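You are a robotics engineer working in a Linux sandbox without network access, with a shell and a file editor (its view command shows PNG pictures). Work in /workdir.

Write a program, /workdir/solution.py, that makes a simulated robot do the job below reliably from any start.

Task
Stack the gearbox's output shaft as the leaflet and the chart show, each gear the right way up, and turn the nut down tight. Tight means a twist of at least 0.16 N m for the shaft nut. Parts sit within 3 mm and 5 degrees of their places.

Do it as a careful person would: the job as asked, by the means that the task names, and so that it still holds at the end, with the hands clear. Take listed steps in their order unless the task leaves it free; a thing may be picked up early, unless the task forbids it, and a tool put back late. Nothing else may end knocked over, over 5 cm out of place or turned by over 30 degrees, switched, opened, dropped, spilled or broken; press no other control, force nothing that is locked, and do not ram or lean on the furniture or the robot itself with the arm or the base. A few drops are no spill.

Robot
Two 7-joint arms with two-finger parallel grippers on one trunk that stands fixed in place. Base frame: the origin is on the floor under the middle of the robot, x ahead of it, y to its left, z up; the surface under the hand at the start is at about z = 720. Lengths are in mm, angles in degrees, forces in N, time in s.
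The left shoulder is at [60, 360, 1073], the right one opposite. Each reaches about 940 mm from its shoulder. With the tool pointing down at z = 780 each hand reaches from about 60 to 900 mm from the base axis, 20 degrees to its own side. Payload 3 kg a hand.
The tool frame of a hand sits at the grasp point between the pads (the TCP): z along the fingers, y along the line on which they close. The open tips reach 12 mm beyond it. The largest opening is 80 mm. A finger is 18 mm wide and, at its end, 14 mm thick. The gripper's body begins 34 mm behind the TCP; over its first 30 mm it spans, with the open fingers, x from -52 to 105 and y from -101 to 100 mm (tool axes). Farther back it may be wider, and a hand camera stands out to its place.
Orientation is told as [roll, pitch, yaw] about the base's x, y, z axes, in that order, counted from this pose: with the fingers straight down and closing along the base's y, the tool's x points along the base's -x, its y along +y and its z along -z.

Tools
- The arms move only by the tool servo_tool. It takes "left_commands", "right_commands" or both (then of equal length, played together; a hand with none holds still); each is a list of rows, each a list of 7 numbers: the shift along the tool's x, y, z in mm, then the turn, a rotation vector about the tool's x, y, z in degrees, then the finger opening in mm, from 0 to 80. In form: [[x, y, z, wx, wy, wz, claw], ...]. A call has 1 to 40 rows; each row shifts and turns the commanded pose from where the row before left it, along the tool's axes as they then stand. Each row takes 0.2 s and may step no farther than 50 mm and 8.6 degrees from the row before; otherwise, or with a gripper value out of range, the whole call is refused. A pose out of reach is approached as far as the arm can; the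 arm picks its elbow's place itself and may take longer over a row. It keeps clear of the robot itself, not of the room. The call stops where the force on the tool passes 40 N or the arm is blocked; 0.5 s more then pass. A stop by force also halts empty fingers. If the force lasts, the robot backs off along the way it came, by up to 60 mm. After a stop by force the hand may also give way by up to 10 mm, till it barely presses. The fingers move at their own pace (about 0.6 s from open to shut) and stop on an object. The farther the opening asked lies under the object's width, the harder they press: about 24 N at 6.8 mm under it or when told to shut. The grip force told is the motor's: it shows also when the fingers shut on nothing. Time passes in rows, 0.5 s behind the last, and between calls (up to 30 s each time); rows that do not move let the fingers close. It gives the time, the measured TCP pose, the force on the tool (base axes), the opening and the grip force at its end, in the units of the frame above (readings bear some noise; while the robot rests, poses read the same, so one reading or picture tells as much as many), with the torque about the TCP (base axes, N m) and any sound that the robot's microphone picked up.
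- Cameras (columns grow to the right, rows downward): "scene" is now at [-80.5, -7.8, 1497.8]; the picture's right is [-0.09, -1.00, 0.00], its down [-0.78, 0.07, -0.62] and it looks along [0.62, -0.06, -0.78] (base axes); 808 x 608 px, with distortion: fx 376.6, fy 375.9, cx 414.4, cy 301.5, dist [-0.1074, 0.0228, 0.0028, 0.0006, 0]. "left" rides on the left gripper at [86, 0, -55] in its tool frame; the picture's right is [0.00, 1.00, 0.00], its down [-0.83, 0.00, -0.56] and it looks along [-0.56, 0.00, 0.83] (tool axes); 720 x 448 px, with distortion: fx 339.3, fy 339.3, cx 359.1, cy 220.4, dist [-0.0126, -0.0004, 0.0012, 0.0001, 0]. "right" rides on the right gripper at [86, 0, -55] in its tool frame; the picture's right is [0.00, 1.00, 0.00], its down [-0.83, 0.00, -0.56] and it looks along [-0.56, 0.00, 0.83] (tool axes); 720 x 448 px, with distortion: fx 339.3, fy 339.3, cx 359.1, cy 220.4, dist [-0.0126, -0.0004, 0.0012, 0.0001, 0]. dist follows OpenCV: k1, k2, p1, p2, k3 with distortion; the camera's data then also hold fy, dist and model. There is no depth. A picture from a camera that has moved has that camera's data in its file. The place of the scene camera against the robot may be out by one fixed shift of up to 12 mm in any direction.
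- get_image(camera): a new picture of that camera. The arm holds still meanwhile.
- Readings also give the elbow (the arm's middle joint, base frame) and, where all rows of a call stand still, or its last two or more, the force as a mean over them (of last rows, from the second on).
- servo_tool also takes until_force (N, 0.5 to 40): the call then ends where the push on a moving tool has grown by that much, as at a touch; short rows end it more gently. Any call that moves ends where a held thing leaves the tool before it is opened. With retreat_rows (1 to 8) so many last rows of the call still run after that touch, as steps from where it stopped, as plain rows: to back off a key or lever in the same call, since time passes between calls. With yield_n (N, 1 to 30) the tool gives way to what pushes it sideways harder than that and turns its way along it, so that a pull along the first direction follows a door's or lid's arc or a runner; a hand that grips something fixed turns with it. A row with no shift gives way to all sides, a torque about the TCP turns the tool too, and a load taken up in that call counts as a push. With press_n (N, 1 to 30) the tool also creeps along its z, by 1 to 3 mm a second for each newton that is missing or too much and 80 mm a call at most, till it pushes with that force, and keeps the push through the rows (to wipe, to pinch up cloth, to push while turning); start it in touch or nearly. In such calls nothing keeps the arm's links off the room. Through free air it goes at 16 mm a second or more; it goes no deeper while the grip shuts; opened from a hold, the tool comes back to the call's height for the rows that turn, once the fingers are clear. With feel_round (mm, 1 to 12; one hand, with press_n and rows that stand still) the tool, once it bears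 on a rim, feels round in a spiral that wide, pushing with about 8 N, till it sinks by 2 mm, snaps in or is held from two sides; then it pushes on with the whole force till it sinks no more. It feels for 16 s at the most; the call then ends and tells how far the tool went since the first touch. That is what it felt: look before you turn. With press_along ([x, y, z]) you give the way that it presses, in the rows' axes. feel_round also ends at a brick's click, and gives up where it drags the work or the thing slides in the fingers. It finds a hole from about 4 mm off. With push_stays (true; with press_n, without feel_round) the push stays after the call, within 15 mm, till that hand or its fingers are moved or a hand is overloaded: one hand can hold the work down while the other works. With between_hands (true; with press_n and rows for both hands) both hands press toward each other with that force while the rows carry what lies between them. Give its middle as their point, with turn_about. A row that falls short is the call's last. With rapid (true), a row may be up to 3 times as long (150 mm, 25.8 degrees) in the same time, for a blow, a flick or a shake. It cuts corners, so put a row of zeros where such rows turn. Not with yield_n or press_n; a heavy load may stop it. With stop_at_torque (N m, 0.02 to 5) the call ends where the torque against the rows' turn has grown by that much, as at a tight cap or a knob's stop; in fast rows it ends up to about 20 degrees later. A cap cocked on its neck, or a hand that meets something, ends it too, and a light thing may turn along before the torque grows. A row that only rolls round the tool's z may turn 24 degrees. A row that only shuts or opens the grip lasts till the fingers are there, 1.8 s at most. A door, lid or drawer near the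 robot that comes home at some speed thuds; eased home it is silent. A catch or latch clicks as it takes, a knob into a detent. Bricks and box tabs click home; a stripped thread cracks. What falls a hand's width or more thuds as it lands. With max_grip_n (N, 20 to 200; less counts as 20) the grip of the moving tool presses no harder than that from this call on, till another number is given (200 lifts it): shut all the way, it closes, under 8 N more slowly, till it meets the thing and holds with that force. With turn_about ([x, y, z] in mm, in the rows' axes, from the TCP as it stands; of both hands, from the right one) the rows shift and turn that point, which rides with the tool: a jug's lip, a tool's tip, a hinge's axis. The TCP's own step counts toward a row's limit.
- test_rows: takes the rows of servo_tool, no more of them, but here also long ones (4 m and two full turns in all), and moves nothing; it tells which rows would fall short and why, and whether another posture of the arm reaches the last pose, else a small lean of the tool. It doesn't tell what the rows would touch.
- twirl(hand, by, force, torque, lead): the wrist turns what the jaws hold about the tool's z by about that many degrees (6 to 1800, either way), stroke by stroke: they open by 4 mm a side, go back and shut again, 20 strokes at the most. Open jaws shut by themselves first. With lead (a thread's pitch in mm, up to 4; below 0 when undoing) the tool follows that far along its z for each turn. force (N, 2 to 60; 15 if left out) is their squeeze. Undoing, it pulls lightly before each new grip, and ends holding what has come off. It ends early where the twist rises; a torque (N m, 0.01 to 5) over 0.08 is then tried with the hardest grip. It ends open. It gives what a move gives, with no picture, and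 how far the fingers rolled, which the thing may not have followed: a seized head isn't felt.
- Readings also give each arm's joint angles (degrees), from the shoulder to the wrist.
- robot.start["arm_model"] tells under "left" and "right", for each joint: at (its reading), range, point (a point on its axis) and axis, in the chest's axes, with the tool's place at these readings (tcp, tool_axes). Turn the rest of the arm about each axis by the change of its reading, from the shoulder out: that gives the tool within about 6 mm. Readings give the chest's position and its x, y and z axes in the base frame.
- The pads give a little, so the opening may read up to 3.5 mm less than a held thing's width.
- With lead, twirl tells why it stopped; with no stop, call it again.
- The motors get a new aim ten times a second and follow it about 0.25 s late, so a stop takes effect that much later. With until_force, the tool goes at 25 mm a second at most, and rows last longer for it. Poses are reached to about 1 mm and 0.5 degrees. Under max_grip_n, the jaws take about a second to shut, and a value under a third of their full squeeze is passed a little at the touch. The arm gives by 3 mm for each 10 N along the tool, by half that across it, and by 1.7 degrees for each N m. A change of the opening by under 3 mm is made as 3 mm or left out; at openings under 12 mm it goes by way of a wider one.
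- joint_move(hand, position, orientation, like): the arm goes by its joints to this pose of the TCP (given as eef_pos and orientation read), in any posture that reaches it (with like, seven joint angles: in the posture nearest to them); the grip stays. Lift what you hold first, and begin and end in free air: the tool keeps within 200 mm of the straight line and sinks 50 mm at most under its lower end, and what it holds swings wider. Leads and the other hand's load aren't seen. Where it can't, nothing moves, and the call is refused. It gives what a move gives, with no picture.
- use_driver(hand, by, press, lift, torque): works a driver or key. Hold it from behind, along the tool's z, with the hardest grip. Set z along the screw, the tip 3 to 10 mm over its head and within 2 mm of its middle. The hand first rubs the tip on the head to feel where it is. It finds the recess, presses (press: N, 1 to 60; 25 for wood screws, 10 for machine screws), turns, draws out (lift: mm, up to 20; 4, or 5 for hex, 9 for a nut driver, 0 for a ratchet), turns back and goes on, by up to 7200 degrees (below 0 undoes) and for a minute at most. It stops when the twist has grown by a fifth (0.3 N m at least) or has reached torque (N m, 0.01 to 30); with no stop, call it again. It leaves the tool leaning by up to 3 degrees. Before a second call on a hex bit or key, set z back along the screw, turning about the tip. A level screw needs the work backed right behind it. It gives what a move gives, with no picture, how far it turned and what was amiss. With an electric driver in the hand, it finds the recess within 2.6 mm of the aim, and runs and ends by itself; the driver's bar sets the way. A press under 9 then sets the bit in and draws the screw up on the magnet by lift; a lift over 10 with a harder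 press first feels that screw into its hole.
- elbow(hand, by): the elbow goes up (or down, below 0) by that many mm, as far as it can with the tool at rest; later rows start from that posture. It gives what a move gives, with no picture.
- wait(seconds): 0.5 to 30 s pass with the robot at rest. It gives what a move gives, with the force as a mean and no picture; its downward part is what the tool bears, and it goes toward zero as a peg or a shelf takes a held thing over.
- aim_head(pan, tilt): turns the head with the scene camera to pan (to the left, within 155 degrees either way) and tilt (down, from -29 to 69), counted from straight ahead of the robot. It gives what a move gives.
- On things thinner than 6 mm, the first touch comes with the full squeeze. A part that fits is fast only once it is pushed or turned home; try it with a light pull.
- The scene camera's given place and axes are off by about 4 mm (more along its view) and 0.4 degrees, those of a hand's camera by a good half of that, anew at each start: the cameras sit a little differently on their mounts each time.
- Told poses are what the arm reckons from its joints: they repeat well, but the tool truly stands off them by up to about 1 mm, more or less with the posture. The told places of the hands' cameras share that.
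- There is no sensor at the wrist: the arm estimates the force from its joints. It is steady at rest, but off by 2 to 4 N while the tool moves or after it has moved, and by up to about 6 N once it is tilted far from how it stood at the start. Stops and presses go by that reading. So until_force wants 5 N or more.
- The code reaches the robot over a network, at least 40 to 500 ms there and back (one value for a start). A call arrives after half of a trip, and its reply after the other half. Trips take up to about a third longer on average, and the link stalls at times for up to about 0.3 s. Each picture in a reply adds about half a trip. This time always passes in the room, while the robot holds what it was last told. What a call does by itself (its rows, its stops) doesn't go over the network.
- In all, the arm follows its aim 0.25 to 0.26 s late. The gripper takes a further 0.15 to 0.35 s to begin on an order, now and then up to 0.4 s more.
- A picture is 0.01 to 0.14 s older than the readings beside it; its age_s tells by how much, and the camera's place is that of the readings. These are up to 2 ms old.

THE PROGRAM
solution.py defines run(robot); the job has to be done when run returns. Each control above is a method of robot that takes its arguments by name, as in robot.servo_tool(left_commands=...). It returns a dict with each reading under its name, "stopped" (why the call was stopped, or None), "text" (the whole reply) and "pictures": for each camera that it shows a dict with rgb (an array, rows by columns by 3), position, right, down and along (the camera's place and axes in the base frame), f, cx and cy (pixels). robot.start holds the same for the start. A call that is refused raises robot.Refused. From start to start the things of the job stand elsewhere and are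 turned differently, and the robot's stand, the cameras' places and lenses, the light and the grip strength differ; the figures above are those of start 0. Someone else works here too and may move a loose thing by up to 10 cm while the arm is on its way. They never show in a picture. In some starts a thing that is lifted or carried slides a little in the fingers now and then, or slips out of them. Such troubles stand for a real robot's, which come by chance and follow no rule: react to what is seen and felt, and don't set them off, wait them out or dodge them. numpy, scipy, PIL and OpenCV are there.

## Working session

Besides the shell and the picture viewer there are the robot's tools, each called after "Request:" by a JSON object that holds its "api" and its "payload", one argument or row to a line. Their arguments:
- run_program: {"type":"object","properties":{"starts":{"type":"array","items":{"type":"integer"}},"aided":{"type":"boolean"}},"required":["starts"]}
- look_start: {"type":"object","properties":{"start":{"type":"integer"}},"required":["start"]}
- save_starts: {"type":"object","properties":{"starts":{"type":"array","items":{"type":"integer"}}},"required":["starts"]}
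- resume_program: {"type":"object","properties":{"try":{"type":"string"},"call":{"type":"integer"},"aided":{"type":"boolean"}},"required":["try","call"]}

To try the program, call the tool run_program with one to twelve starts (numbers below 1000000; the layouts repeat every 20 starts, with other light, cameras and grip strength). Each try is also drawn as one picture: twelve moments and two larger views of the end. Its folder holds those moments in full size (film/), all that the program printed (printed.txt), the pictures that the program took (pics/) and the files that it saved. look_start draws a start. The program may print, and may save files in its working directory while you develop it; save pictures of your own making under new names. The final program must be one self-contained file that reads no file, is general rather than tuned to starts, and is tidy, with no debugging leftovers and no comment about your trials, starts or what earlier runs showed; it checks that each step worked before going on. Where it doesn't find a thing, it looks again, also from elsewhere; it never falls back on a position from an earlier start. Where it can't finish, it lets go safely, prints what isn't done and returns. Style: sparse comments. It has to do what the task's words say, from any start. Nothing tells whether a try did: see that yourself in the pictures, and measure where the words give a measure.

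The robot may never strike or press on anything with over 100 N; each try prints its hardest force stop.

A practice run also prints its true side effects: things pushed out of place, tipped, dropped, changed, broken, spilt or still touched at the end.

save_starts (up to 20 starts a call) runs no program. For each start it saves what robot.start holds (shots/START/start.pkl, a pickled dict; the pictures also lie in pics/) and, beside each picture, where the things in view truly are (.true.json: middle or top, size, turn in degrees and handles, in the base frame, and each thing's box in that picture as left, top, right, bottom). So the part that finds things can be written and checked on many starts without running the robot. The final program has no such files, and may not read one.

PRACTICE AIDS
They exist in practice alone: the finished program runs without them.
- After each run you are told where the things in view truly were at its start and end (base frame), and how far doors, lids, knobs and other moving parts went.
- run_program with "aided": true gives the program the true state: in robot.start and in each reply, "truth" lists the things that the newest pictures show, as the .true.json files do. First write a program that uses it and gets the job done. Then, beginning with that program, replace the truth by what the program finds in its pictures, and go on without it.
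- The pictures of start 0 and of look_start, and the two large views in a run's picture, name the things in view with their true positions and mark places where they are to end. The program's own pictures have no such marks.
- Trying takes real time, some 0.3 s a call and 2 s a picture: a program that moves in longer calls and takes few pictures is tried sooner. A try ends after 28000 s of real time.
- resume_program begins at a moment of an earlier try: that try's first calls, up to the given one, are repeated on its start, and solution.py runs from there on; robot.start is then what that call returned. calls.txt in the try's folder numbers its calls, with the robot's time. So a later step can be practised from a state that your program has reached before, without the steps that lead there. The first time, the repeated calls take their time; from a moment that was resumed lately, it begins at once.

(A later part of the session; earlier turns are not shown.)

View /workdir/runs/011_start5/film.png

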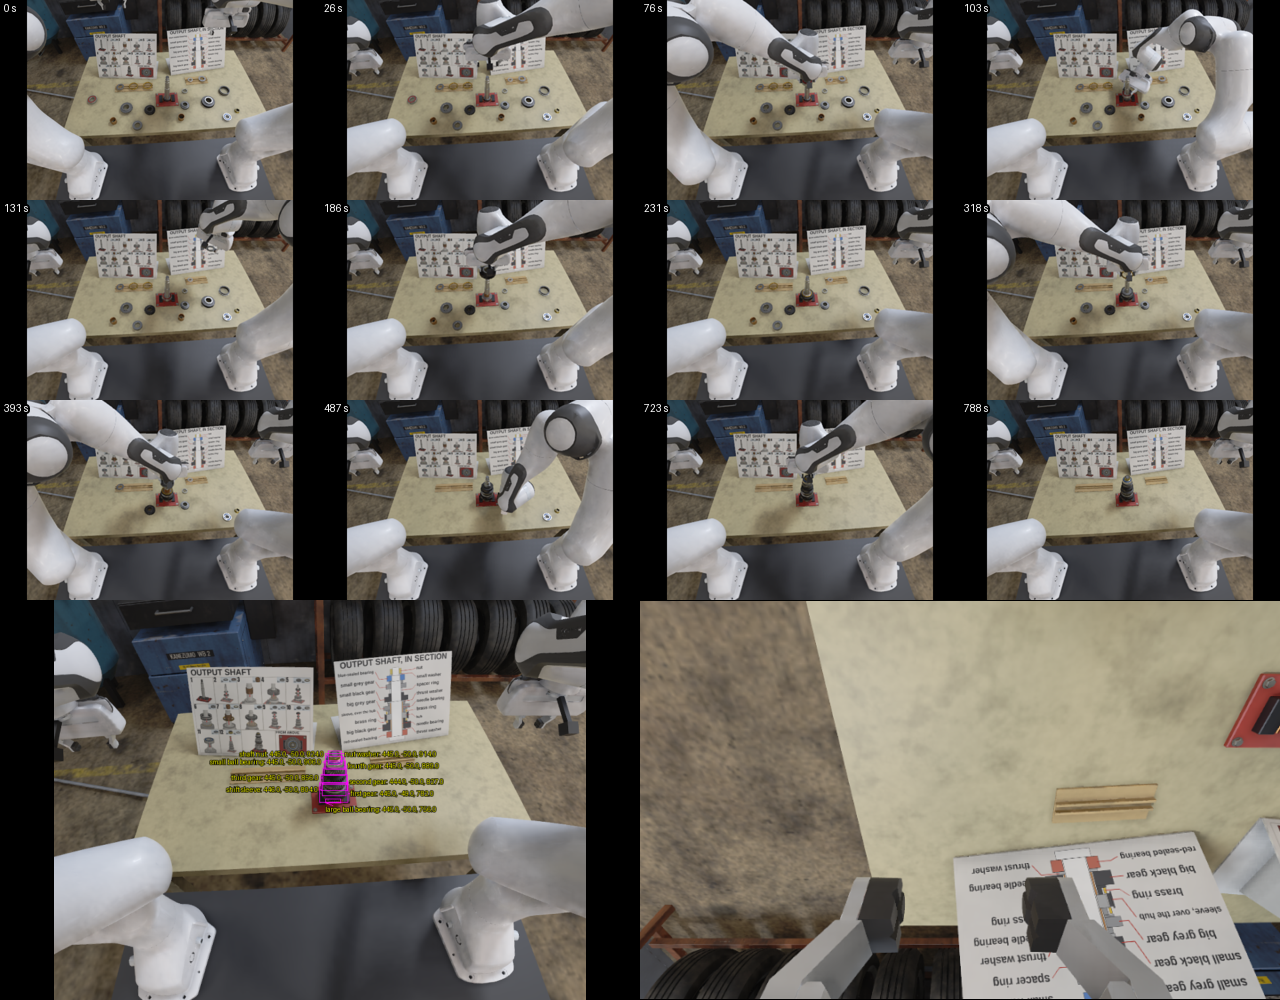

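```bash
cd /workdir && dev/lg 011 0 | grep -v -E "push|scan|JUDGE|stock" | tail -12 | cut -c1-190; echo; dev/lg 011 3 | grep -v -E "push|scan|JUDGE|stock" | grep -B4 -A3 TROUBLE| cut -c1-190; echo;  dev/lg 011 13 | grep -v -E "push|scan|JUDGE|stock" | grep -B2 -A8 TROUBLE| cut -c1-190
```

```text
[330 v50] SEAT brass ring True [(brass sync, [0.0, -1.0], 41.5, 0), (needle bea, [0.0, -0.0], 20.5, 0)]
[333 v50] plan hub [60.52 113.98] left 0.14 [0. 0. 15.] [24. 42. -0. 113. -0. 25. 39.]
[337 v51] look [(hub, (10.6)), (thrust washer, (2.3))] [0.31 0.46]
[342 v51] grip 55.6 23.9 [-0.8 -1. -0.3] [-0.23 -0.23 -0.1] [24.3 41.7 -0.1 113.2 0.3 25.1 39.]
[345 v51] TROUBLE stopped in row 4 (left hand): the held thing left the tool; the commanded pose is now the measured one
[365 v57] plan hub [62.28 113.18] left 0.95 [0. 0. 15.] [41. 44. -16. 112. 24. 28. 23.]
[378 v58] look [(hub, (10.1)), (thrust washer, (2.4))] [-0.86 0.32]
[383 v58] grip 55.3 24.2 [-0.6 -1.4 1.2] [-0.53 0.4 -0.3] [41.7 43.7 -16.2 112. 24.7 27.7 22.7]
[386 v58] TROUBLE stopped in row 6 (left hand): the held thing left the tool; the commanded pose is now the measured one
[407 v64] plan hub [80.75 71.75] left 2.76 [0. 0. -150.] [27. 46. -0. 104. -0. 30. -123.]
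[420 v65] look [(hub, (12.0)), (thrust washer, (3.1))] [-0.89 -1.75]
[422 v65] TROUBLE stopped in row 3 (left hand): the arm was blocked; the commanded pose is now the measured one

[66 v19] aside spacer [-120.22 -226.12] 72.32
[78 v19] plan large bearing [-34.32 353.86] left -0.76 [0. 0. 0.] [7. 29. 0. 142. 0. 9. 7.]
[85 v20] look [(large bearing, (11.3)), (spacer, (1.9))] [-0.48 -0.8]
[90 v20] grip 61.6 36.0 [-1.6 -1.5 2.2] [-0.22 0.02 -0.1] [6.7 29.1 0.3 142.4 -1. 8.4 8.1]
[91 v20] TROUBLE stopped in row 3 (left hand): the force on the tool passed its limit at 40 N (the readings are from after the stop); the commanded pose is now the measured one
[94 v20] aside large bearing [23.78 299.88] 70.98
[120 v26] plan large bearing [-33.36 353.11] left -0.22 [0. 0. -30.] [7. 29. 0. 142. 0. 9. -23.]
[134 v27] look [(large bearing, (16.9)), (spacer, (3.6))] [-0.66 0.08]
--
[435 v67] SEAT needle bearing True [(needle bea, [1.0, -0.0], 64.5, 0), (brass sync, [2.0, -0.0], 65.5, 0)]
[437 v67] plan second gear [-74.69 234.18] left -0.46 [0. 0. 0.] [23. 25. 0. 145. -0. 10. 23.]
[443 v68] look [(second gear, (7.8)), (first gear, (5.5))] [-0.52 -0.02]
[447 v68] grip 49.1 35.9 [-0.1 -0.5 1.3] [0.39 0.02 0.3] [22.7 24.8 0.3 144.9 -1. 10.2 24.]
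[450 v68] TROUBLE stopped in row 5 (left hand): the held thing left the tool; the commanded pose is now the measured one
[467 v74] plan second gear [-113.55 439.61] left 0.36 [0. 0. 15.] [-5. 20. 0. 158. 0. 2. 10.]
[476 v75] look [(second gear, (5.6)), (first gear, (3.7))] [-0.47 -0.69]
[481 v75] grip 49.1 36.6 [-0.1 -1.3 1.8] [0.4 0.06 0.] [-4.2 19.8 -0.2 157.6 0.1 2.8 10.5]

[52 v18] plan large bearing [92.02 -22.3] left 11.89 [0. 26. 30.] [16. 63. 5. 68. 16. 67. 40.]
[70 v19] look [(large bearing, (13.2)), (spacer, (4.0))] [-0.96 -0.13]
[70 v19] TROUBLE the large bearing cannot be taken as planned
[92 v25] plan large bearing [91.44 -22.54] left 12.35 [0. 26. 30.] [16. 63. 5. 69. 16. 67. 40.]
[108 v26] look [(large bearing, (13.5)), (spacer, (3.7))] [-0.05 0.54]
[113 v26] grip 61.4 28.0 [0.4 0. -0.3] [0.37 0.03 0.35] [15. 62.7 6.7 68.9 14.7 66.6 41.1]
[117 v26] aside large bearing [-111.24 378.82] 68.16
[128 v26] plan large bearing [-111.24 378.82] left -1.07 [0. 0. 0.] [-16. 28. 0. 145. -0. 7. -16.]
[132 v27] look [(large bearing, (13.2)), (spacer, (2.3))] [-0.78 -0.14]
[138 v27] grip 61.2 28.1 [-0.5 0.4 2.1] [-0.42 0.04 0.3] [-15.1 28.1 -0.3 144.9 1. 6.8 -16.2]
[145 v28] hold [-0.11 0.05 -0.5] [-0.07 0.11] 0.57
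```

View /workdir/runs/011_start0/film.png

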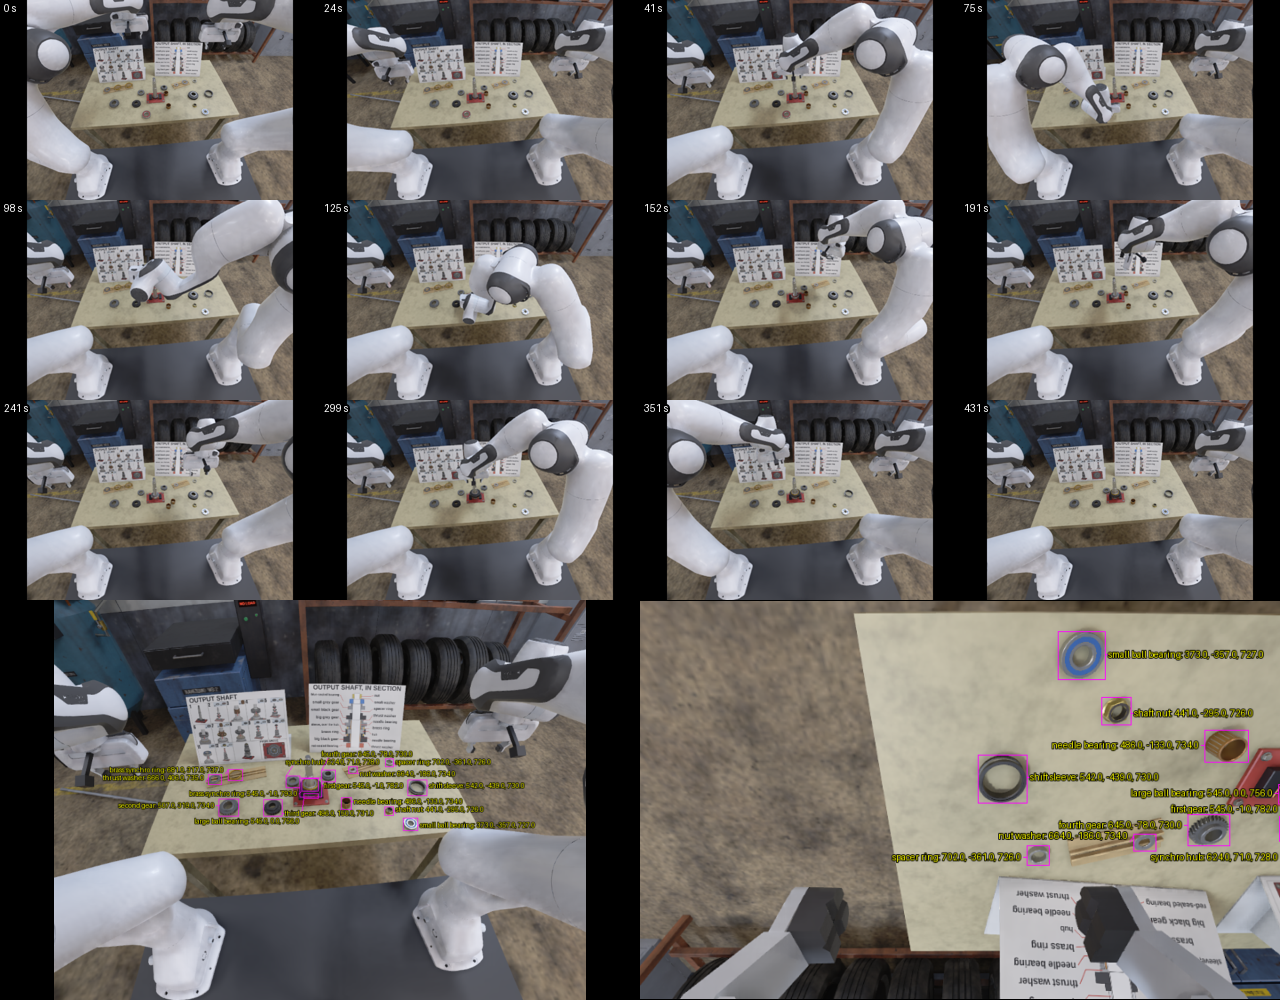

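```bash
cd /workdir && wc -l src/*.py dev/*.py && cat src/a_core.py src/b_vision.py src/c_parts.py
```

```text
    99 src/a_core.py
   157 src/b_vision.py
    50 src/c_parts.py
   142 src/d_find.py
   177 src/e_arm.py
   398 src/f_job.py
    47 dev/ba.py
    10 dev/build.py
    15 dev/cam.py
    11 dev/cheat.py
    19 dev/d2.py
    25 dev/devtail.py
    56 dev/dims.py
    13 dev/dv.py
    23 dev/e1.py
    23 dev/e2.py
    43 dev/e3.py
    17 dev/e4.py
    19 dev/e5.py
    53 dev/e6.py
    53 dev/e7.py
     7 dev/ed.py
    30 dev/kin0.py
    49 dev/lib0.py
    25 dev/lib1.py
    17 dev/m.py
    32 dev/pl.py
    13 dev/pl2.py
    17 dev/pl3.py
    11 dev/pt.py
     8 dev/q1.py
    14 dev/q2.py
    35 dev/s1.py
    28 dev/sh1.py
    10 dev/ss.py
    17 dev/t1.py
    17 dev/t2.py
     3 dev/topng.py
    10 dev/v1.py
    15 dev/v2.py
    12 dev/v3.py
     9 dev/v4.py
    22 dev/v5.py
    35 dev/vt.py
  1886 total
"""Stacks the gearbox's output shaft and tightens its nut. Units: mm, degrees, N."""
from collections import namedtuple
from itertools import product

import cv2
import numpy as np
from scipy.ndimage import gaussian_filter1d, maximum_filter, maximum_filter1d
from scipy.optimize import least_squares, linear_sum_assignment
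from scipy.spatial.transform import Rotation as Rot

HANDS = ('left', 'right')
SIDE = {'left': 1, 'right': -1}
DOWN = np.diag([-1., 1., -1.])
UP = np.array([0., 0., 1.])
TABLE = 720.
TORQUE = 0.28


class Trouble(Exception):
    """A step did not work out."""


def attitude(yaw=0., pitch=0., roll=0.):
    return Rot.from_euler('xyz', [roll, pitch, yaw], degrees=True).as_matrix() @ DOWN


def turn(vector):
    return Rot.from_rotvec(np.radians(vector)).as_matrix()


def unit(v):
    return v / np.maximum(np.linalg.norm(v, axis=-1, keepdims=True), 1e-9)


def at(xy, z):
    return np.array([xy[0], xy[1], z], float)


def gap(a, b):
    return float(np.hypot(a[0] - b[0], a[1] - b[1]))


def angle(a, b):
    return float(np.degrees(np.arccos(np.clip(unit(a) @ unit(b), -1, 1))))


class Kinematics:
    """Forward and inverse kinematics of one arm, for many postures at once."""

    def __init__(self, model, chest):
        self.zero = np.array(model['at'], float)
        self.limits = np.array(model['range'], float)
        self.points = np.array(model['point']) + chest
        self.axes = unit(np.array(model['axis'], float))
        self.tcp = np.array(model['tcp']) + chest
        self.tool = Rot.from_matrix(np.array(model['tool_axes']).T).as_matrix()
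        self.cross = np.array([np.cross(np.eye(3), a) for a in self.axes])

    def forward(self, q):
        a = np.radians(np.atleast_2d(q) - self.zero)[:, :, None, None]
        R, t = np.tile(np.eye(3), (len(a), 1, 1)), np.zeros((len(a), 3))
        points, axes = [], []
        for i, K in enumerate(self.cross):
            points.append(R @ self.points[i] + t)
            axes.append(R @ self.axes[i])
            R = R @ (np.eye(3) + np.sin(a[:, i]) * K + (1 - np.cos(a[:, i])) * (K @ K))
            t = points[-1] - R @ self.points[i]
        return R @ self.tcp + t, R @ self.tool, np.stack(points, 1), np.stack(axes, 1)

    def inverse(self, p, R, seeds, rounds=50):
        """Gives the postures, whether each reaches, and how far each is from a singular one."""
        q = np.atleast_2d(seeds).astype(float)
        for _ in range(rounds):
            t, Q, points, axes = self.forward(q)
            error = np.c_[(p - t) / 300, Rot.from_matrix(R @ Q.transpose(0, 2, 1)).as_rotvec()]
            Jt = np.concatenate([np.cross(axes, t[:, None] - points) / 300, axes], 2)
            J = Jt.transpose(0, 2, 1)
            step = (Jt @ np.linalg.solve(J @ Jt + 1e-3 * np.eye(6), error[..., None]))[..., 0]
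            step /= np.maximum(1, abs(step).max(1, keepdims=True) / 0.35)
            q = np.clip(q + np.degrees(step), self.limits[:, 0] + 4, self.limits[:, 1] - 4)
        return q, np.linalg.norm(error, axis=1) < 2e-3, np.linalg.svd(J, compute_uv=False)[:, -1]

    def balls(self, q):
        """Spheres that cover the wrist, the forearm and the elbow."""
        t, R, points, axes = self.forward(q)
        wrist, z = points[:, 5], R[:, :, 2]
        out = unit(np.cross(z, np.cross(t - wrist, z)))
        side = np.cross(out, z)
        back = axes[:, 4] * np.sign(((points[:, 3] - wrist) * axes[:, 4]).sum(1))[:, None]
        centres = [wrist, wrist + 80 * side, wrist + 85 * side + 80 * back, wrist + 60 * side + 160 * back,
                   wrist + 220 * back, wrist + 300 * back, points[:, 3],
                   wrist + 85 * out - 35 * z, wrist + 85 * out + 15 * z]
        return np.stack(centres, 1), np.array([60., 56, 42, 52, 62, 62, 85, 54, 52])

    def upright(self, hand, p, yaw=0.):
        """A guess at the elbow-up posture over p."""
        bearing = np.degrees(np.arctan2(p[1] - self.points[0, 1], p[0] - self.points[0, 0]))
        roll = (SIDE[hand] * (yaw - bearing) + 225) % 360 - 225
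        return np.array([-SIDE[hand] * bearing, 15, 0, 110, 0, 55, roll])


class View:
    """A picture with its camera, placed in any frame."""

    def __init__(self, picture, eye=None, axes=None):
        self.lens = picture
        self.rgb = picture['rgb'].astype(np.float32)
        self.tone = cv2.GaussianBlur(self.rgb * 130 / np.median(self.rgb), (0, 0), 0.6)
        self.eye = np.array(picture['position'], float) if eye is None else eye
        self.axes = np.array([picture['right'], picture['down'], picture['along']], float) if axes is None else axes
        self.free = np.ones(self.rgb.shape[:2], np.uint8)
        self.free[:2] = self.free[-2:] = self.free[:, :2] = self.free[:, -2:] = 0

    def project(self, points):
        c = (points - self.eye) @ self.axes.T
        depth = np.maximum(c[..., 2], 1e-3)
        x, y = np.clip(c[..., 0] / depth, -2, 2), np.clip(c[..., 1] / depth, -2, 2)
        k1, k2, p1, p2, k3 = self.lens['dist']
        r2 = x * x + y * y
        g = 1 + r2 * (k1 + r2 * (k2 + r2 * k3))
        u = self.lens['f'] * (x * g + 2 * p1 * x * y + p2 * (r2 + 2 * x * x)) + self.lens['cx']
        v = self.lens['fy'] * (y * g + p1 * (r2 + 2 * y * y) + 2 * p2 * x * y) + self.lens['cy']
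        return np.stack([u, v], -1)

    def sees(self, points):
        uv = np.rint(self.project(points)).astype(int)
        h, w = self.free.shape
        return self.free[np.clip(uv[..., 1], 0, h - 1), np.clip(uv[..., 0], 0, w - 1)] > 0

    def colours(self, grid):
        return cv2.remap(self.rgb, self.project(grid).astype(np.float32), None, cv2.INTER_LINEAR)

    def tints(self, grid):
        """How far each grid point's colour belongs to each material."""
        ratio = np.log((cv2.GaussianBlur(self.colours(grid), (0, 0), 0.6) + 4) / (self.table + 4))
        tint = ratio[..., ::2] - ratio[..., 1:2]
        far = np.stack([((tint - t) ** 2).sum(-1) for t in TINTS.values()])
        like = np.exp((far.min(0) - far) / 0.012)
        return dict(zip(TINTS, (like / like.sum(0)).astype(np.float32)))

    def edges(self, points, tangents, offsets):
        """Edge strength (0 to 1) across each model point at these pixel offsets, and the normals."""
        uv = self.project(points)
        along = unit(self.project(points + 0.1 * tangents) - uv)
        normal = along[:, ::-1] * [1, -1]
        line = uv[:, None] + offsets[:, None] * normal[:, None]

        def tone(a, n):
            where = line + (a * along + n * normal)[:, None]
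            return cv2.remap(self.tone, where.astype(np.float32), None, cv2.INTER_CUBIC, borderMode=cv2.BORDER_REPLICATE)

        a, b, c, d = tone(-1, -0.6), tone(-1, 0.6), tone(1, -0.6), tone(1, 0.6)
        across = np.linalg.norm(b + d - a - c, axis=2) / 2.4
        lengthwise = np.linalg.norm(c + d - a - b, axis=2) / 4
        strength = across ** 3 / (across ** 2 + 9 * lengthwise ** 2 + 4)
        return strength / (strength + 16), normal


class Shape:
    """A solid of revolution: (r, z) corners of its outside and of its bore, bottom up, and printed circles."""

    def __init__(self, outer, inner, marks=(), rough=()):
        self.outer, self.inner = np.array(outer, float), np.array(inner, float)
        self.radius, self.height = self.outer[:, 0].max(), self.outer[-1, 1]
        self.bore, self.marks = self.inner[:, 0].min(), marks
        self.circles = [(r, z, 0.4 if r in rough else 1.) for r, z in [*outer, *inner, *marks] if r > 0]

    def solid(self, r, z):
        inside = (r > np.interp(z, *self.inner.T[::-1]) + 0.03) & (r < np.interp(z, *self.outer.T[::-1]) - 0.03)
        return inside & (z < self.height)

    def trace(self, points, eye, step):
        """Heights through the shape from the top down, and for each ray its share and radius there."""
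        z = np.arange(self.height - 0.1, self.outer[0, 1], -step)
        ray = eye - points
        t = (z - points[:, 2:]) / ray[:, 2:]
        return z, t, np.hypot(points[:, :1] + t * ray[:, :1], points[:, 1:2] + t * ray[:, 1:2])

    def hides(self, points, eye):
        z, t, r = self.trace(points, eye, 0.4)
        return (self.solid(r, z) & (t > 0) & (t < 1)).any(1)

    def render(self, points, eye):
        """For the rays through these points: whether they hit, whether on an upper face, and at what radius."""
        z, _, r = self.trace(points, eye, 1.)
        solid = self.solid(r, z)
        first = solid.argmax(1)
        r = r[np.arange(len(r)), first]
        return solid.any(1), ~self.solid(r, z[first] + 1.2), r

    def outline(self, eye, spacing):
        """Points, tangents and weights of the edges that show from eye, in the shape's frame."""
        facing, far = np.arctan2(eye[1], eye[0]), np.hypot(eye[0], eye[1])
        rows = []
        for r, z, weight in self.circles:
            n = int(2 * np.pi * r / spacing) + 1
            a, one = facing + (np.arange(n) + 0.5) * 2 * np.pi / n, np.ones(n)
            rows.append(np.c_[r * np.cos(a), r * np.sin(a), z * one, -np.sin(a), np.cos(a), 0 * one, weight * one])
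        for (r, z0), (r1, z1) in zip(self.outer, self.outer[1:]):
            if r == r1 and far > 1.5 * r:
                steep = far / np.linalg.norm(eye)
                for a in facing + np.array([-1, 1]) * np.arccos(r / far):
                    rows += [[[r * np.cos(a), r * np.sin(a), z, 0, 0, 1, 1]]
                             for z in np.arange(z0 + 1, z1 - 0.5, spacing / steep)]
        rows = np.concatenate(rows)
        rows = rows[~self.hides(rows[:, :3], eye)]
        return rows[:, :3], rows[:, 3:6], rows[:, 6]


Fit = namedtuple('Fit', 'foot R score length')


def fit(view, shape, foot, span, R=np.eye(3), hidden=None, passes=2, pixels=4):
    """Matches a shape's edges to the picture within span (x, y, z in mm, tilts in degrees) of a pose."""
    rng = np.random.default_rng(0)
    span = np.r_[span, 0, 0, 0][:5].astype(float)
    foot, score, length = np.array(foot, float), 0., 0.
    for turn_ in range(passes):
        eye = R.T @ (view.eye - foot)
        pixel = np.linalg.norm(eye - shape.height * UP) / view.lens['f']
        local, tangents, weights = shape.outline(eye, pixels * pixel)
        points, tangents = foot + local @ R.T, tangents @ R.T
        shown = view.sees(points) if hidden is None else view.sees(points) & ~hidden(points)
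        if shown.sum() < 10:
            return Fit(foot, R, 0., 0.)
        points, tangents, weights = points[shown], tangents[shown], weights[shown]
        pivot = foot + shape.height * R[:, 2]
        moves = [*np.eye(3), *(np.cross(np.radians(a), points - pivot) for a in np.eye(3)[:2])]
        uv = view.project(points)
        flow = np.stack([(view.project(points + 0.1 * m) - uv) * 10 for m in moves])
        reach = int(min(70, (np.linalg.norm(flow, axis=2).max(1) * span).sum() + 4))
        table, normal = view.edges(points, tangents, np.arange(-reach, reach + 0.1, 0.5))
        J = 2 * (flow * normal).sum(2)
        scale = 2 / np.maximum(np.sqrt((J ** 2).mean(1)), 1e-6) * (span > 0)
        rows = np.arange(len(points)) * table.shape[1]

        def rate(steps, values):
            s = np.clip(steps @ J + 2 * reach, 0, 4 * reach - 1e-3)
            i = s.astype(int)
            return (values[rows + i] * (1 - s + i) + values[rows + i + 1] * (s - i)) @ weights / weights.sum()

        cells = np.prod(np.maximum(1, span / np.maximum(scale, 1e-6)))
        steps = rng.uniform(-1, 1, (int(np.clip(2 * cells, 100, 4000)), 5)) * span
        steps[0] = 0
        loose = np.linalg.inv(np.linalg.cholesky(J @ J.T / (4 * len(points)) + np.diag(4 / np.maximum(span, 1e-4) ** 2)))
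        for blur, keep in ((3, 24), (2, 12), (1.2, 6), (0.6, 3), (0.25, 1), (0.1, 1), (0.04, 1))[0 if turn_ == 0 else 2:]:
            values = (gaussian_filter1d(maximum_filter1d(table, int(2 * blur) | 1), blur) if blur > 1 else table).ravel()
            steps = steps[np.argsort(-rate(steps, values))[:keep]]
            near = steps[:, None] + rng.normal(0, 0.5 * blur, (keep, 8 * int((span > 0).sum()), 5)) @ loose
            steps = np.clip(np.r_[steps, near.reshape(-1, 5)], -span, span)
        scores = rate(steps, table.ravel())
        step, score, length = steps[scores.argmax()], scores.max(), weights.sum() * pixels * pixel
        R = turn([step[3], step[4], 0]) @ R
        foot = pivot + step[:3] - shape.height * R[:, 2]
        span = np.minimum(span, 4 * scale)
    return Fit(foot, R, float(score), float(length))


def wall(r, height, chamfer=0.5):
    """A cylinder's side with chamfered ends."""
    return [(r - chamfer, 0), (r, abs(chamfer)), (r, height - abs(chamfer)), (r - chamfer, height)]


def bore(r, height, chamfer=1.):
    return wall(r + 0.3, height, -chamfer)


def gear(steps, boss, hole, height, marks=()):
    outer = [*steps, (boss, steps[-1][1]), (boss, height - 0.5), (boss - 0.5, height)]
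    return Shape(outer, bore(hole, height, 0.85), marks, rough=[r for r, _ in steps if r > boss])


# Log red/green and blue/green ratios, counted from the table's.
TINTS = {'table': (0, 0), 'board': (0.13, -0.17), 'steel': (-0.06, 0.2), 'brass': (0.17, -0.45),
         'copper': (0.34, -0.34), 'red': (0.5, 0.13), 'blue': (-0.28, 0.46)}

# width: between the pads; grip: TCP height over the part's foot; rest: height of its foot over the table
Part = namedtuple('Part', 'shape width grip rest metal seal', defaults=(0, 'steel', None))
PARTS = {
    'large bearing': Part(Shape(wall(31, 16), bore(15, 16), [(19.55, 16), (26.9, 16)]), 62, 15, seal='red'),
    'thrust washer': Part(Shape(wall(26, 4), bore(15, 4, 0.8)), 52, 7, 13),
    'needle bearing': Part(Shape(wall(18, 29), bore(15, 29)), 36, 26, metal='brass'),
    'first gear': Part(gear([(40, 0), (40, 18), (30, 18), (30, 21.7)], 25, 18, 29, [(18.3, 21.1)]), 50, 34),
    'brass ring': Part(Shape(wall(29.5, 7.2), bore(25, 7.2, 1.1)), 59, 7.5, 13.4, 'brass'),
    'hub': Part(Shape([(27.8, 0.4), (27.5, 16)], bore(15, 16)), 56, 15),
    'sleeve': Part(Shape([(35, 0), (35, 6), (33, 6), (33, 14), (35, 14), (35, 20)],
                         [(29.3, 2), (28.3, 3), (28.3, 17), (29.3, 18), (31.5, 18), (31.5, 20)]), 70, 15),
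    'second gear': Part(gear([(25, 0), (25, 8), (30, 8), (30, 11), (36, 11), (36, 22.2)], 25, 18, 29), 50, 35),
    'third gear': Part(gear([(32, 0), (32, 13)], 22, 13, 21), 44, 26.5),
    'spacer': Part(Shape(wall(18, 12), bore(13, 12)), 36, 14.5),
    'fourth gear': Part(gear([(27, 0), (27, 12)], 20, 13, 20), 40, 25.5),
    'small bearing': Part(Shape(wall(25, 14), bore(11, 14), [(15.6, 14), (20.9, 14)]), 50, 14.5, seal='blue'),
    'nut washer': Part(Shape(wall(18, 3), bore(9.1, 3, 0.7)), 36, 8, 13),
    'nut': Part(Shape([(16.6, 0), (14, 2.5), (14, 13)], [(9.1, 0), (9.1, 1.9), (9.1, 13)],
                      [(10.1, 13), (12.9, 13)], rough=[14]), 27, 17, metal='brass'),
}
SHAFT = Shape([(15, 0), (15, 93.9), (13, 96), (13, 147.8), (11, 149.9), (11, 161.9), (9, 163.8), (9, 182.3), (7.8, 184.3)],
              [(0, 0), (0, 184.3)])
SHOULDER = TABLE + 28
TIP = SHOULDER + SHAFT.height

# The leaflet's order, with each part's seat over the shaft's shoulder.
STACK = [('large bearing', 0), ('thrust washer', 16), ('needle bearing', 20), ('first gear', 20), ('brass ring', 41.5),
         ('hub', 49), ('sleeve', 46.5), ('brass ring', 65), ('needle bearing', 65), ('second gear', 65),
         ('thrust washer', 94), ('third gear', 98), ('spacer', 119), ('fourth gear', 131), ('small bearing', 151),
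         ('nut washer', 165), ('nut', 168)]
```

```bash
cd /workdir && cat src/d_find.py
```

```text
def level_grid(centre, half, step, z):
    xs, ys = (c + np.arange(-h, h + 1e-6, step) for c, h in zip(centre, half))
    return np.stack([*np.meshgrid(xs, ys, indexing='ij'), np.full((len(xs), len(ys)), float(z))], -1)


def find_plate(view):
    """The middle of the red plate that bears the shaft."""
    grid = level_grid((540, 0), (260, 400), 2, TABLE + 8)
    r, g, b = view.colours(grid).transpose(2, 0, 1)
    red = ((r > 1.5 * g) & (b > 0.7 * g) & (r > 50)).astype(np.float32)
    cover = cv2.GaussianBlur(cv2.blur(red, (65, 51)), (0, 0), 2)
    return grid[np.unravel_index(cover.argmax(), cover.shape)][:2] if cover.max() > 0.15 else None


def round_spots(views, centre, half, count):
    """The places on the table that are most clearly ringed by edges."""
    step = 1.5
    grid = level_grid(centre, half, step, TABLE + 17)
    x, y = np.meshgrid(*[np.arange(-24, 25)] * 2)
    r = np.maximum(np.hypot(x, y), 1)
    ring = ((r > 5) & (r < 24)) / r ** 3
    heat = np.zeros(grid.shape[:2], np.float32)
    for view in views:
        flat = cv2.remap(view.tone, view.project(grid).astype(np.float32), None, cv2.INTER_LINEAR)
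        gx, gy = cv2.Sobel(flat, -1, 1, 0, scale=1 / 8), cv2.Sobel(flat, -1, 0, 1, scale=1 / 8)
        xx, yy, xy = (gx * gx).sum(2), (gy * gy).sum(2), (gx * gy).sum(2)
        share = view.sees(grid) / (xx + yy + 100)
        votes = cv2.filter2D((xx - yy) * share, -1, ring * (x * x - y * y)) + cv2.filter2D(4 * xy * share, -1, ring * x * y)
        heat = np.maximum(heat, cv2.GaussianBlur(votes, (0, 0), 1.5))
    i, j = np.nonzero((heat == maximum_filter(heat, 33)) & (heat > 6))
    return [grid[i[k], j[k], :2] for k in np.argsort(-heat[i, j])[:count]]


def match_colours(view, part, spot):
    """Slides the part's expected colours over the picture: the area that agrees, its share, and the place."""
    step, level = 1.5, TABLE + 17
    grid = level_grid(spot, (72, 72), step, level)
    tints, seen = view.tints(grid), view.sees(grid)
    tints['brass'] += tints['copper'] + (0.3 if part.rest else 0.8) * tints['board']
    n = int((part.shape.radius + 8) / step)
    origin = at(spot, TABLE + part.rest)
    hit, upper, r = part.shape.render(grid[48 - n:49 + n, 48 - n:49 + n].reshape(-1, 3) - origin, view.eye - origin)
    paint = {part.metal: hit & (upper | (part.metal != 'steel'))}
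    if part.seal:
        paint[part.seal] = hit & upper & (r > part.shape.marks[0][0]) & (r < part.shape.marks[1][0])
        paint[part.metal] &= ~paint[part.seal]
    elif part is PARTS['nut']:
        paint[part.metal] &= r > 13.5
    window = slice(48 - n - 14, 49 + n + 14)
    agree = sum(cv2.matchTemplate(((2 * tints[m] - 1) * seen)[window, window],
                                  mask.reshape(2 * n + 1, -1).astype(np.float32), cv2.TM_CCORR) for m, mask in paint.items())
    shift = np.array(np.unravel_index(agree.argmax(), agree.shape)) - 14
    return agree.max() * step ** 2, agree.max() / sum(m.sum() for m in paint.values()), spot + step * shift


def best_views(views, spot):
    rim = at(spot, TABLE + 17) + 35 * np.array([[np.cos(a), np.sin(a), 0] for a in np.arange(12) * np.pi / 6])
    views = sorted(views, key=lambda v: np.linalg.norm(v.eye - rim.mean(0)) - 600 * v.sees(rim).mean())[:2]
    return views[:1] + [v for v in views[1:] if v.sees(rim).mean() > 0.8]


def rate_spot(views, spot):
    """For each kind of part, how well it suits this spot and where its middle would be."""
    views, rated = best_views(views, spot), {}
    for name, part in PARTS.items():
        marks = []
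        for view in views:
            area, share, place = match_colours(view, part, spot)
            found = fit(view, part.shape, at(place, TABLE + part.rest), [3, 3], passes=1, pixels=2.5)
            marks.append((np.sqrt(max(area + 300, 0)) * max(found.score - 0.14, 0), *found.foot[:2]))
        merit, *place = np.mean(marks, 0)
        rated[name] = merit, np.array(place)
    return rated


def rib_yaw(view, spot):
    """The hand's yaw that closes across the ribs of the board under this spot, or None with no board."""
    grid = level_grid(spot, (45, 45), 1, TABLE + 8)
    board = view.tints(grid)['board'] * cv2.erode(view.sees(grid).astype(np.uint8), np.ones((5, 5)))
    if board.sum() < 900:
        return None
    grey = cv2.GaussianBlur(view.colours(grid).mean(2), (0, 0), 0.8)
    slope = cv2.Sobel(grey, -1, 0, 1) + 1j * cv2.Sobel(grey, -1, 1, 0)
    weight = board * abs(slope) ** 2 / (abs(slope) ** 2 + 900)
    votes = np.bincount((np.rint(np.angle(slope, deg=True)) % 180).astype(int).ravel(), weight.ravel(), 180)
    return gaussian_filter1d(votes, 3, mode='wrap').argmax() + 90.


def flat_yaw(view, foot):
    """A yaw of the hand that closes on the nut's flats."""
    def score(yaw):
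        a = np.radians(yaw + 30 + 60 * np.repeat(np.arange(6), 8))
        out, along = np.c_[np.cos(a), np.sin(a), 0 * a], np.c_[-np.sin(a), np.cos(a), 0 * a]
        rim = foot + 13.4 * out + np.tile([-7, -6, -5, -4, 4, 5, 6, 7], 6)[:, None] * along
        front = out @ unit(view.eye - foot) > -0.1
        points, tangents = np.r_[rim + 12.6 * UP, rim[front] + 2.5 * UP], np.r_[along, along[front]]
        return view.edges(points, tangents, np.array([-0.5, 0, 0.5]))[0].mean()
    return float(gaussian_filter1d([score(yaw) for yaw in range(60)], 2, mode='wrap').argmax())


Loose = namedtuple('Loose', 'name place rest yaw')


def describe(view, name, place):
    if name == 'nut':
        return Loose(name, place, 0, flat_yaw(view, fit(view, PARTS[name].shape, at(place, TABLE), [3, 3]).foot))
    yaw = rib_yaw(view, place) if PARTS[name].rest else None
    return Loose(name, place, 0 if yaw is None else PARTS[name].rest, yaw)


def grasps(thing):
    """Ways to take a thing from above: the hand's yaw, the TCP's height over the thing's foot, and a cost."""
    part = PARTS[thing.name]
    if thing.name == 'nut':
        return [(thing.yaw + off, part.grip, 0) for off in range(0, 360, 60)]
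    lowest = max(part.grip, 13.5) if part.shape.height > 5 else 11.8
    if not thing.rest:
        return [(yaw, lowest, 0) for yaw in range(0, 360, 15)]
    ways = []
    for off in range(0, 360, 10):
        along, across = abs(np.sin(np.radians(off))), abs(np.cos(np.radians(off)))
        if part.width / 2 * across - 9 * along > 12.5:
            ways.append((thing.yaw + off, part.grip, 2 * along))
        elif across < 0.25:
            ways.append((thing.yaw + off, lowest, 4.5 + across))
    return ways


def stand_foot(views, centre):
    """For each y, the x at which the leaflet's or the chart's stand begins."""
    grid = level_grid(centre + [250, 0], (150, 700), 2, TABLE)
    seen = np.array([v.sees(grid) for v in views])
    other = np.array([1 - t['table'] - t['board'] - t['brass'] for t in (v.tints(grid) for v in views)])
    paper = ((other * seen).sum(0) > 0.55 * seen.sum(0) - 0.01).astype(np.uint8)
    paper = cv2.morphologyEx(paper, cv2.MORPH_CLOSE, np.ones((3, 3)))
    x, y = np.mgrid[-8:9, -30:31]
    paper = np.any([cv2.morphologyEx(paper, cv2.MORPH_OPEN, (abs(x - slope * y) < 1.2).astype(np.uint8))
                    for slope in np.arange(-0.2, 0.21, 0.04)], 0)
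    paper[-1] = True
    return grid[0, :, 1], -maximum_filter1d(-grid[paper.argmax(0), 0, 0], 15) - 4
```

```bash
cd /workdir && cat src/e_arm.py
```

```text
def box(*sides):
    """Points on the surface of a box, about 13 mm apart."""
    points = np.stack(np.meshgrid(*[np.linspace(a, b, int((b - a) / 13) + 2) for a, b in sides]), -1).reshape(-1, 3)
    return points[np.isclose(points[:, :, None], sides).any((1, 2))]


def fingers(opening):
    return np.array([(x, s * (opening / 2 + y), z) for s in (-1, 1) for x in (-9, 0, 9)
                     for y, z in ((0, 12), (7, 12), (15, 12), (0, -6), (18, -6), (27, -22))])


BODY = np.concatenate([box((-26, 26), (-102, 102), (-108, -34)), box((-52, -26), (-16, 16), (-85, -45)),
                       box((77, 111), (-24, 24), (-85, -50)), box((26, 77), (-14, 14), (-105, -70)),
                       box((-70, -25), (25, 70), (-150, -108)),
                       [(46 * np.cos(a), 46 * np.sin(a), z) for a in np.arange(0, 6.3, 0.25) for z in (-110, -137, -165)]])
SPHERE = unit(box((-32, 32), (-32, 32), (-32, 32)))
CRUISE, CARRY = TIP + 88, TIP + 58


class Relief:
    """The heights of all that stands on the table."""
    STEP, CORNER, MARGINS = 2., np.array([60., -850.]), ((3, 1.5), (8, 5), (18, 14))

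    def __init__(self, stands):
        self.grid = level_grid(self.CORNER + [520, 850], (520, 850), self.STEP, 0)[..., :2]
        beyond = self.grid[..., 0] - np.interp(self.grid[..., 1], *stands)
        self.height = (TABLE + np.clip(2.15 * beyond, 0, 275)).astype(np.float32)

    def add(self, centre, top, covers):
        i, j = ((centre[:2] - self.CORNER) / self.STEP).astype(int)
        window = np.s_[max(i - 45, 0):max(i + 46, 0), max(j - 45, 0):max(j + 46, 0)]
        self.height[window] = np.maximum(self.height[window], top * covers(self.grid[window] - centre[:2]))

    def add_disc(self, centre, radius, top):
        self.add(centre, top, lambda d: np.linalg.norm(d, axis=2) < radius)

    def add_block(self, centre, half, top, yaw=0.):
        self.add(centre, top, lambda d: (abs(d @ turn([0, 0, yaw])[:2, :2]) < half).all(2))

    def room(self, points, sideways_only=False):
        """For each set of points, how many of the margins it keeps."""
        cell = np.rint((points[..., :2] - self.CORNER) / self.STEP).astype(int)
        i, j = np.moveaxis(np.clip(cell, 0, np.array(self.height.shape) - 1), -1, 0)
        kept = 0
        for beside, above in self.MARGINS:
            n = 2 * int(np.ceil(beside / self.STEP)) + 1
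            grown = cv2.dilate(self.height, cv2.getStructuringElement(cv2.MORPH_ELLIPSE, (n, n)))
            kept = kept + (points[..., 2] > grown[i, j] + (0 if sideways_only else above)).all(-1)
        return kept


Plan = namedtuple('Plan', 'cost arm p R q')
Hold = namedtuple('Hold', 'name foot axes')  # in the tool's frame


class Arm:
    def __init__(self, job, hand):
        self.job, self.robot, self.hand = job, job.robot, hand
        start = self.robot.start
        self.kin = Kinematics(start['arm_model'][hand], np.array(start['chest position']))
        self.aim = p, R = self.pose
        told = View(start['pictures'][hand])
        self.eye, self.lens_axes = R.T @ (told.eye - p), Rot.from_matrix(told.axes @ R).as_matrix()
        self.claw, self.parked = 80., False
        self.shaft = self.posture = self.hold = None

    def read(self, name):
        return np.array(self.job.reply[f'{self.hand}_{name}'], float)

    @property
    def pose(self):
        return self.read('eef_pos'), attitude(*self.read('orientation')[::-1])

    def view(self):
        p, R = self.pose
        view = View(self.robot.get_image(camera=self.hand)['pictures'][self.hand], p + R @ self.eye, self.lens_axes @ R.T)
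        half = self.read('opening') / 2
        pad = [(x, y, z) for x in (2 if self.claw == 0 else -10, 9.5) for y, z in ((0.5, 11.5), (15, 11.5), (18, -8), (0.5, -8))]
        shank = [(x, y, z) for x in (-11, 11) for y, z in ((4, -8), (16, 6), (48, -38), (6, -38))]
        for corners in (pad, shank):
            for s in (-1, 1):
                outline = view.project(p + ((np.array(corners) + [0, half, 0]) * [1, s, 1]) @ R.T)
                cv2.fillConvexPoly(view.free, cv2.convexHull(np.rint(outline).astype(np.int32)), 0)
        grid = level_grid(self.job.centre, (190, 520), 8, TABLE)
        view.table = np.median(view.colours(grid)[view.sees(grid)], 0)
        return view

    def play(self, rows, **options):
        for i in range(0, len(rows), 40):
            self.job.reply = self.robot.servo_tool(**{f'{self.hand}_commands': rows[i:i + 40]}, **options)
            if self.job.reply['stopped']:
                self.aim = self.pose
                return self.job.reply['stopped']
        return None

    def line(self, p, R=None, step=45., **options):
        """A straight move. With a stop asked for in the options it tells whether it was stopped."""
        start, now = self.aim
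        R = now if R is None else R
        spin = np.degrees(Rot.from_matrix(now.T @ R).as_rotvec())
        n = int(max(np.linalg.norm(p - start) / step, np.linalg.norm(spin) / 8)) + 1
        rows = [[*((now @ turn(spin * i / n)).T @ (p - start) / n).tolist(), *(spin / n).tolist(), float(self.claw)]
                for i in range(n)]
        self.aim = p, R
        stop = self.play(rows, **options)
        if stop and not options:
            raise Trouble(stop)
        if not options and np.linalg.norm(self.pose[0] - p) > 6:
            self.aim = self.pose
            raise Trouble(f'the {self.hand} arm fell short')
        return bool(stop)

    def rise(self, z, **options):
        return self.line(at(self.aim[0], z), **options)

    def grip(self, opening):
        self.claw, self.hold = float(min(opening, 80)), None
        self.play([[0, 0, 0, 0, 0, 0, self.claw]])

    def check_hold(self):
        if not -4 < self.read('opening') - PARTS[self.hold.name].width < (4 if self.hold.name == 'nut' else 2):
            name, self.hold = self.hold.name, None
            raise Trouble(f'the {name} is not in the fingers')

    def pose_for(self, foot):
        """The tool's pose that stands the held part upright there."""
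        axis = DOWN @ self.hold.axes[:, 2]
        R = Rot.from_rotvec(np.cross(axis, UP)).as_matrix() @ DOWN if angle(axis, UP) > 1 else DOWN
        return foot - R @ self.hold.foot, R

    def swing(self, p, R, like):
        """A move through free air into the posture next to like."""
        q = self.kin.inverse(p, R, like)[0][0]
        self.parked = False
        self.job.reply = self.robot.joint_move(hand=self.hand, position=p.tolist(), like=q.tolist(),
                                               orientation=Rot.from_matrix(R @ DOWN).as_euler('xyz', degrees=True).tolist())
        self.aim = p, R
        if self.job.reply['stopped'] or np.linalg.norm(self.pose[0] - p) > 6:
            self.aim = self.pose
            raise Trouble(self.job.reply['stopped'] or f'the {self.hand} arm fell short')

    def park(self):
        if not self.parked:
            p = np.array([400., SIDE[self.hand] * 500, CRUISE + 40])
            self.swing(p, DOWN, self.kin.upright(self.hand, p))
            self.parked = True

    def settle(self, point, target):
        """The joints come to rest in small steps: tries poses close by till this point of the tool is on target."""
        (p, R), misses = self.aim, []
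        for i in range(16):
            now, Q = self.pose
            misses.append(now - self.aim[0])
            if gap(now + Q @ point, target) < 0.22 + 0.02 * i:
                break
            Q = turn([0, 0, self.job.rng.uniform(-2, 2)]) @ R
            self.line(at(target - Q @ point - np.sum(misses, 0) / (len(misses) + 0.5), p[2] + self.job.rng.uniform(0, 2)), Q)

    def plan(self, relief, p, R, cost, opening, seeds):
        """The cheapest of these tool poses that the arm reaches and that leaves room all round."""
        q, reached, agility = self.kin.inverse(p, R, seeds)
        high, clear, _ = self.kin.inverse(p * [1, 1, 0] + CRUISE * UP, R, q, 20)
        cost = cost + np.maximum(abs(high - q).max(1) - 50, 0) / 10
        p, R, cost, q, agility = (a[reached & clear] for a in (p, R, cost, q, agility))
        if not len(q):
            return Plan(np.inf, self, None, None, None)
        centres, radii = self.kin.balls(q)
        limb = (centres[:, :, None] + radii[:, None, None] * SPHERE).reshape(len(q), -1, 3)
        tips, body = (p[:, None] + local @ R.transpose(0, 2, 1) for local in (fingers(opening), BODY))
        spare = np.minimum(q - self.kin.limits[:, 0], self.kin.limits[:, 1] - q).min(1)
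        cost = (cost + np.array([np.inf, 1.5, 0.3, 0])[relief.room(tips, True)]
                + np.array([np.inf, 5, 1, 0])[relief.room(body)] + np.array([np.inf, 9, 2, 0])[relief.room(limb)]
                + 0.2 * np.maximum(20 - spare, 0) + 40 * np.maximum(0.2 - agility, 0))
        best = cost.argmin()
        return Plan(cost[best], self, p[best], R[best], q[best])
```

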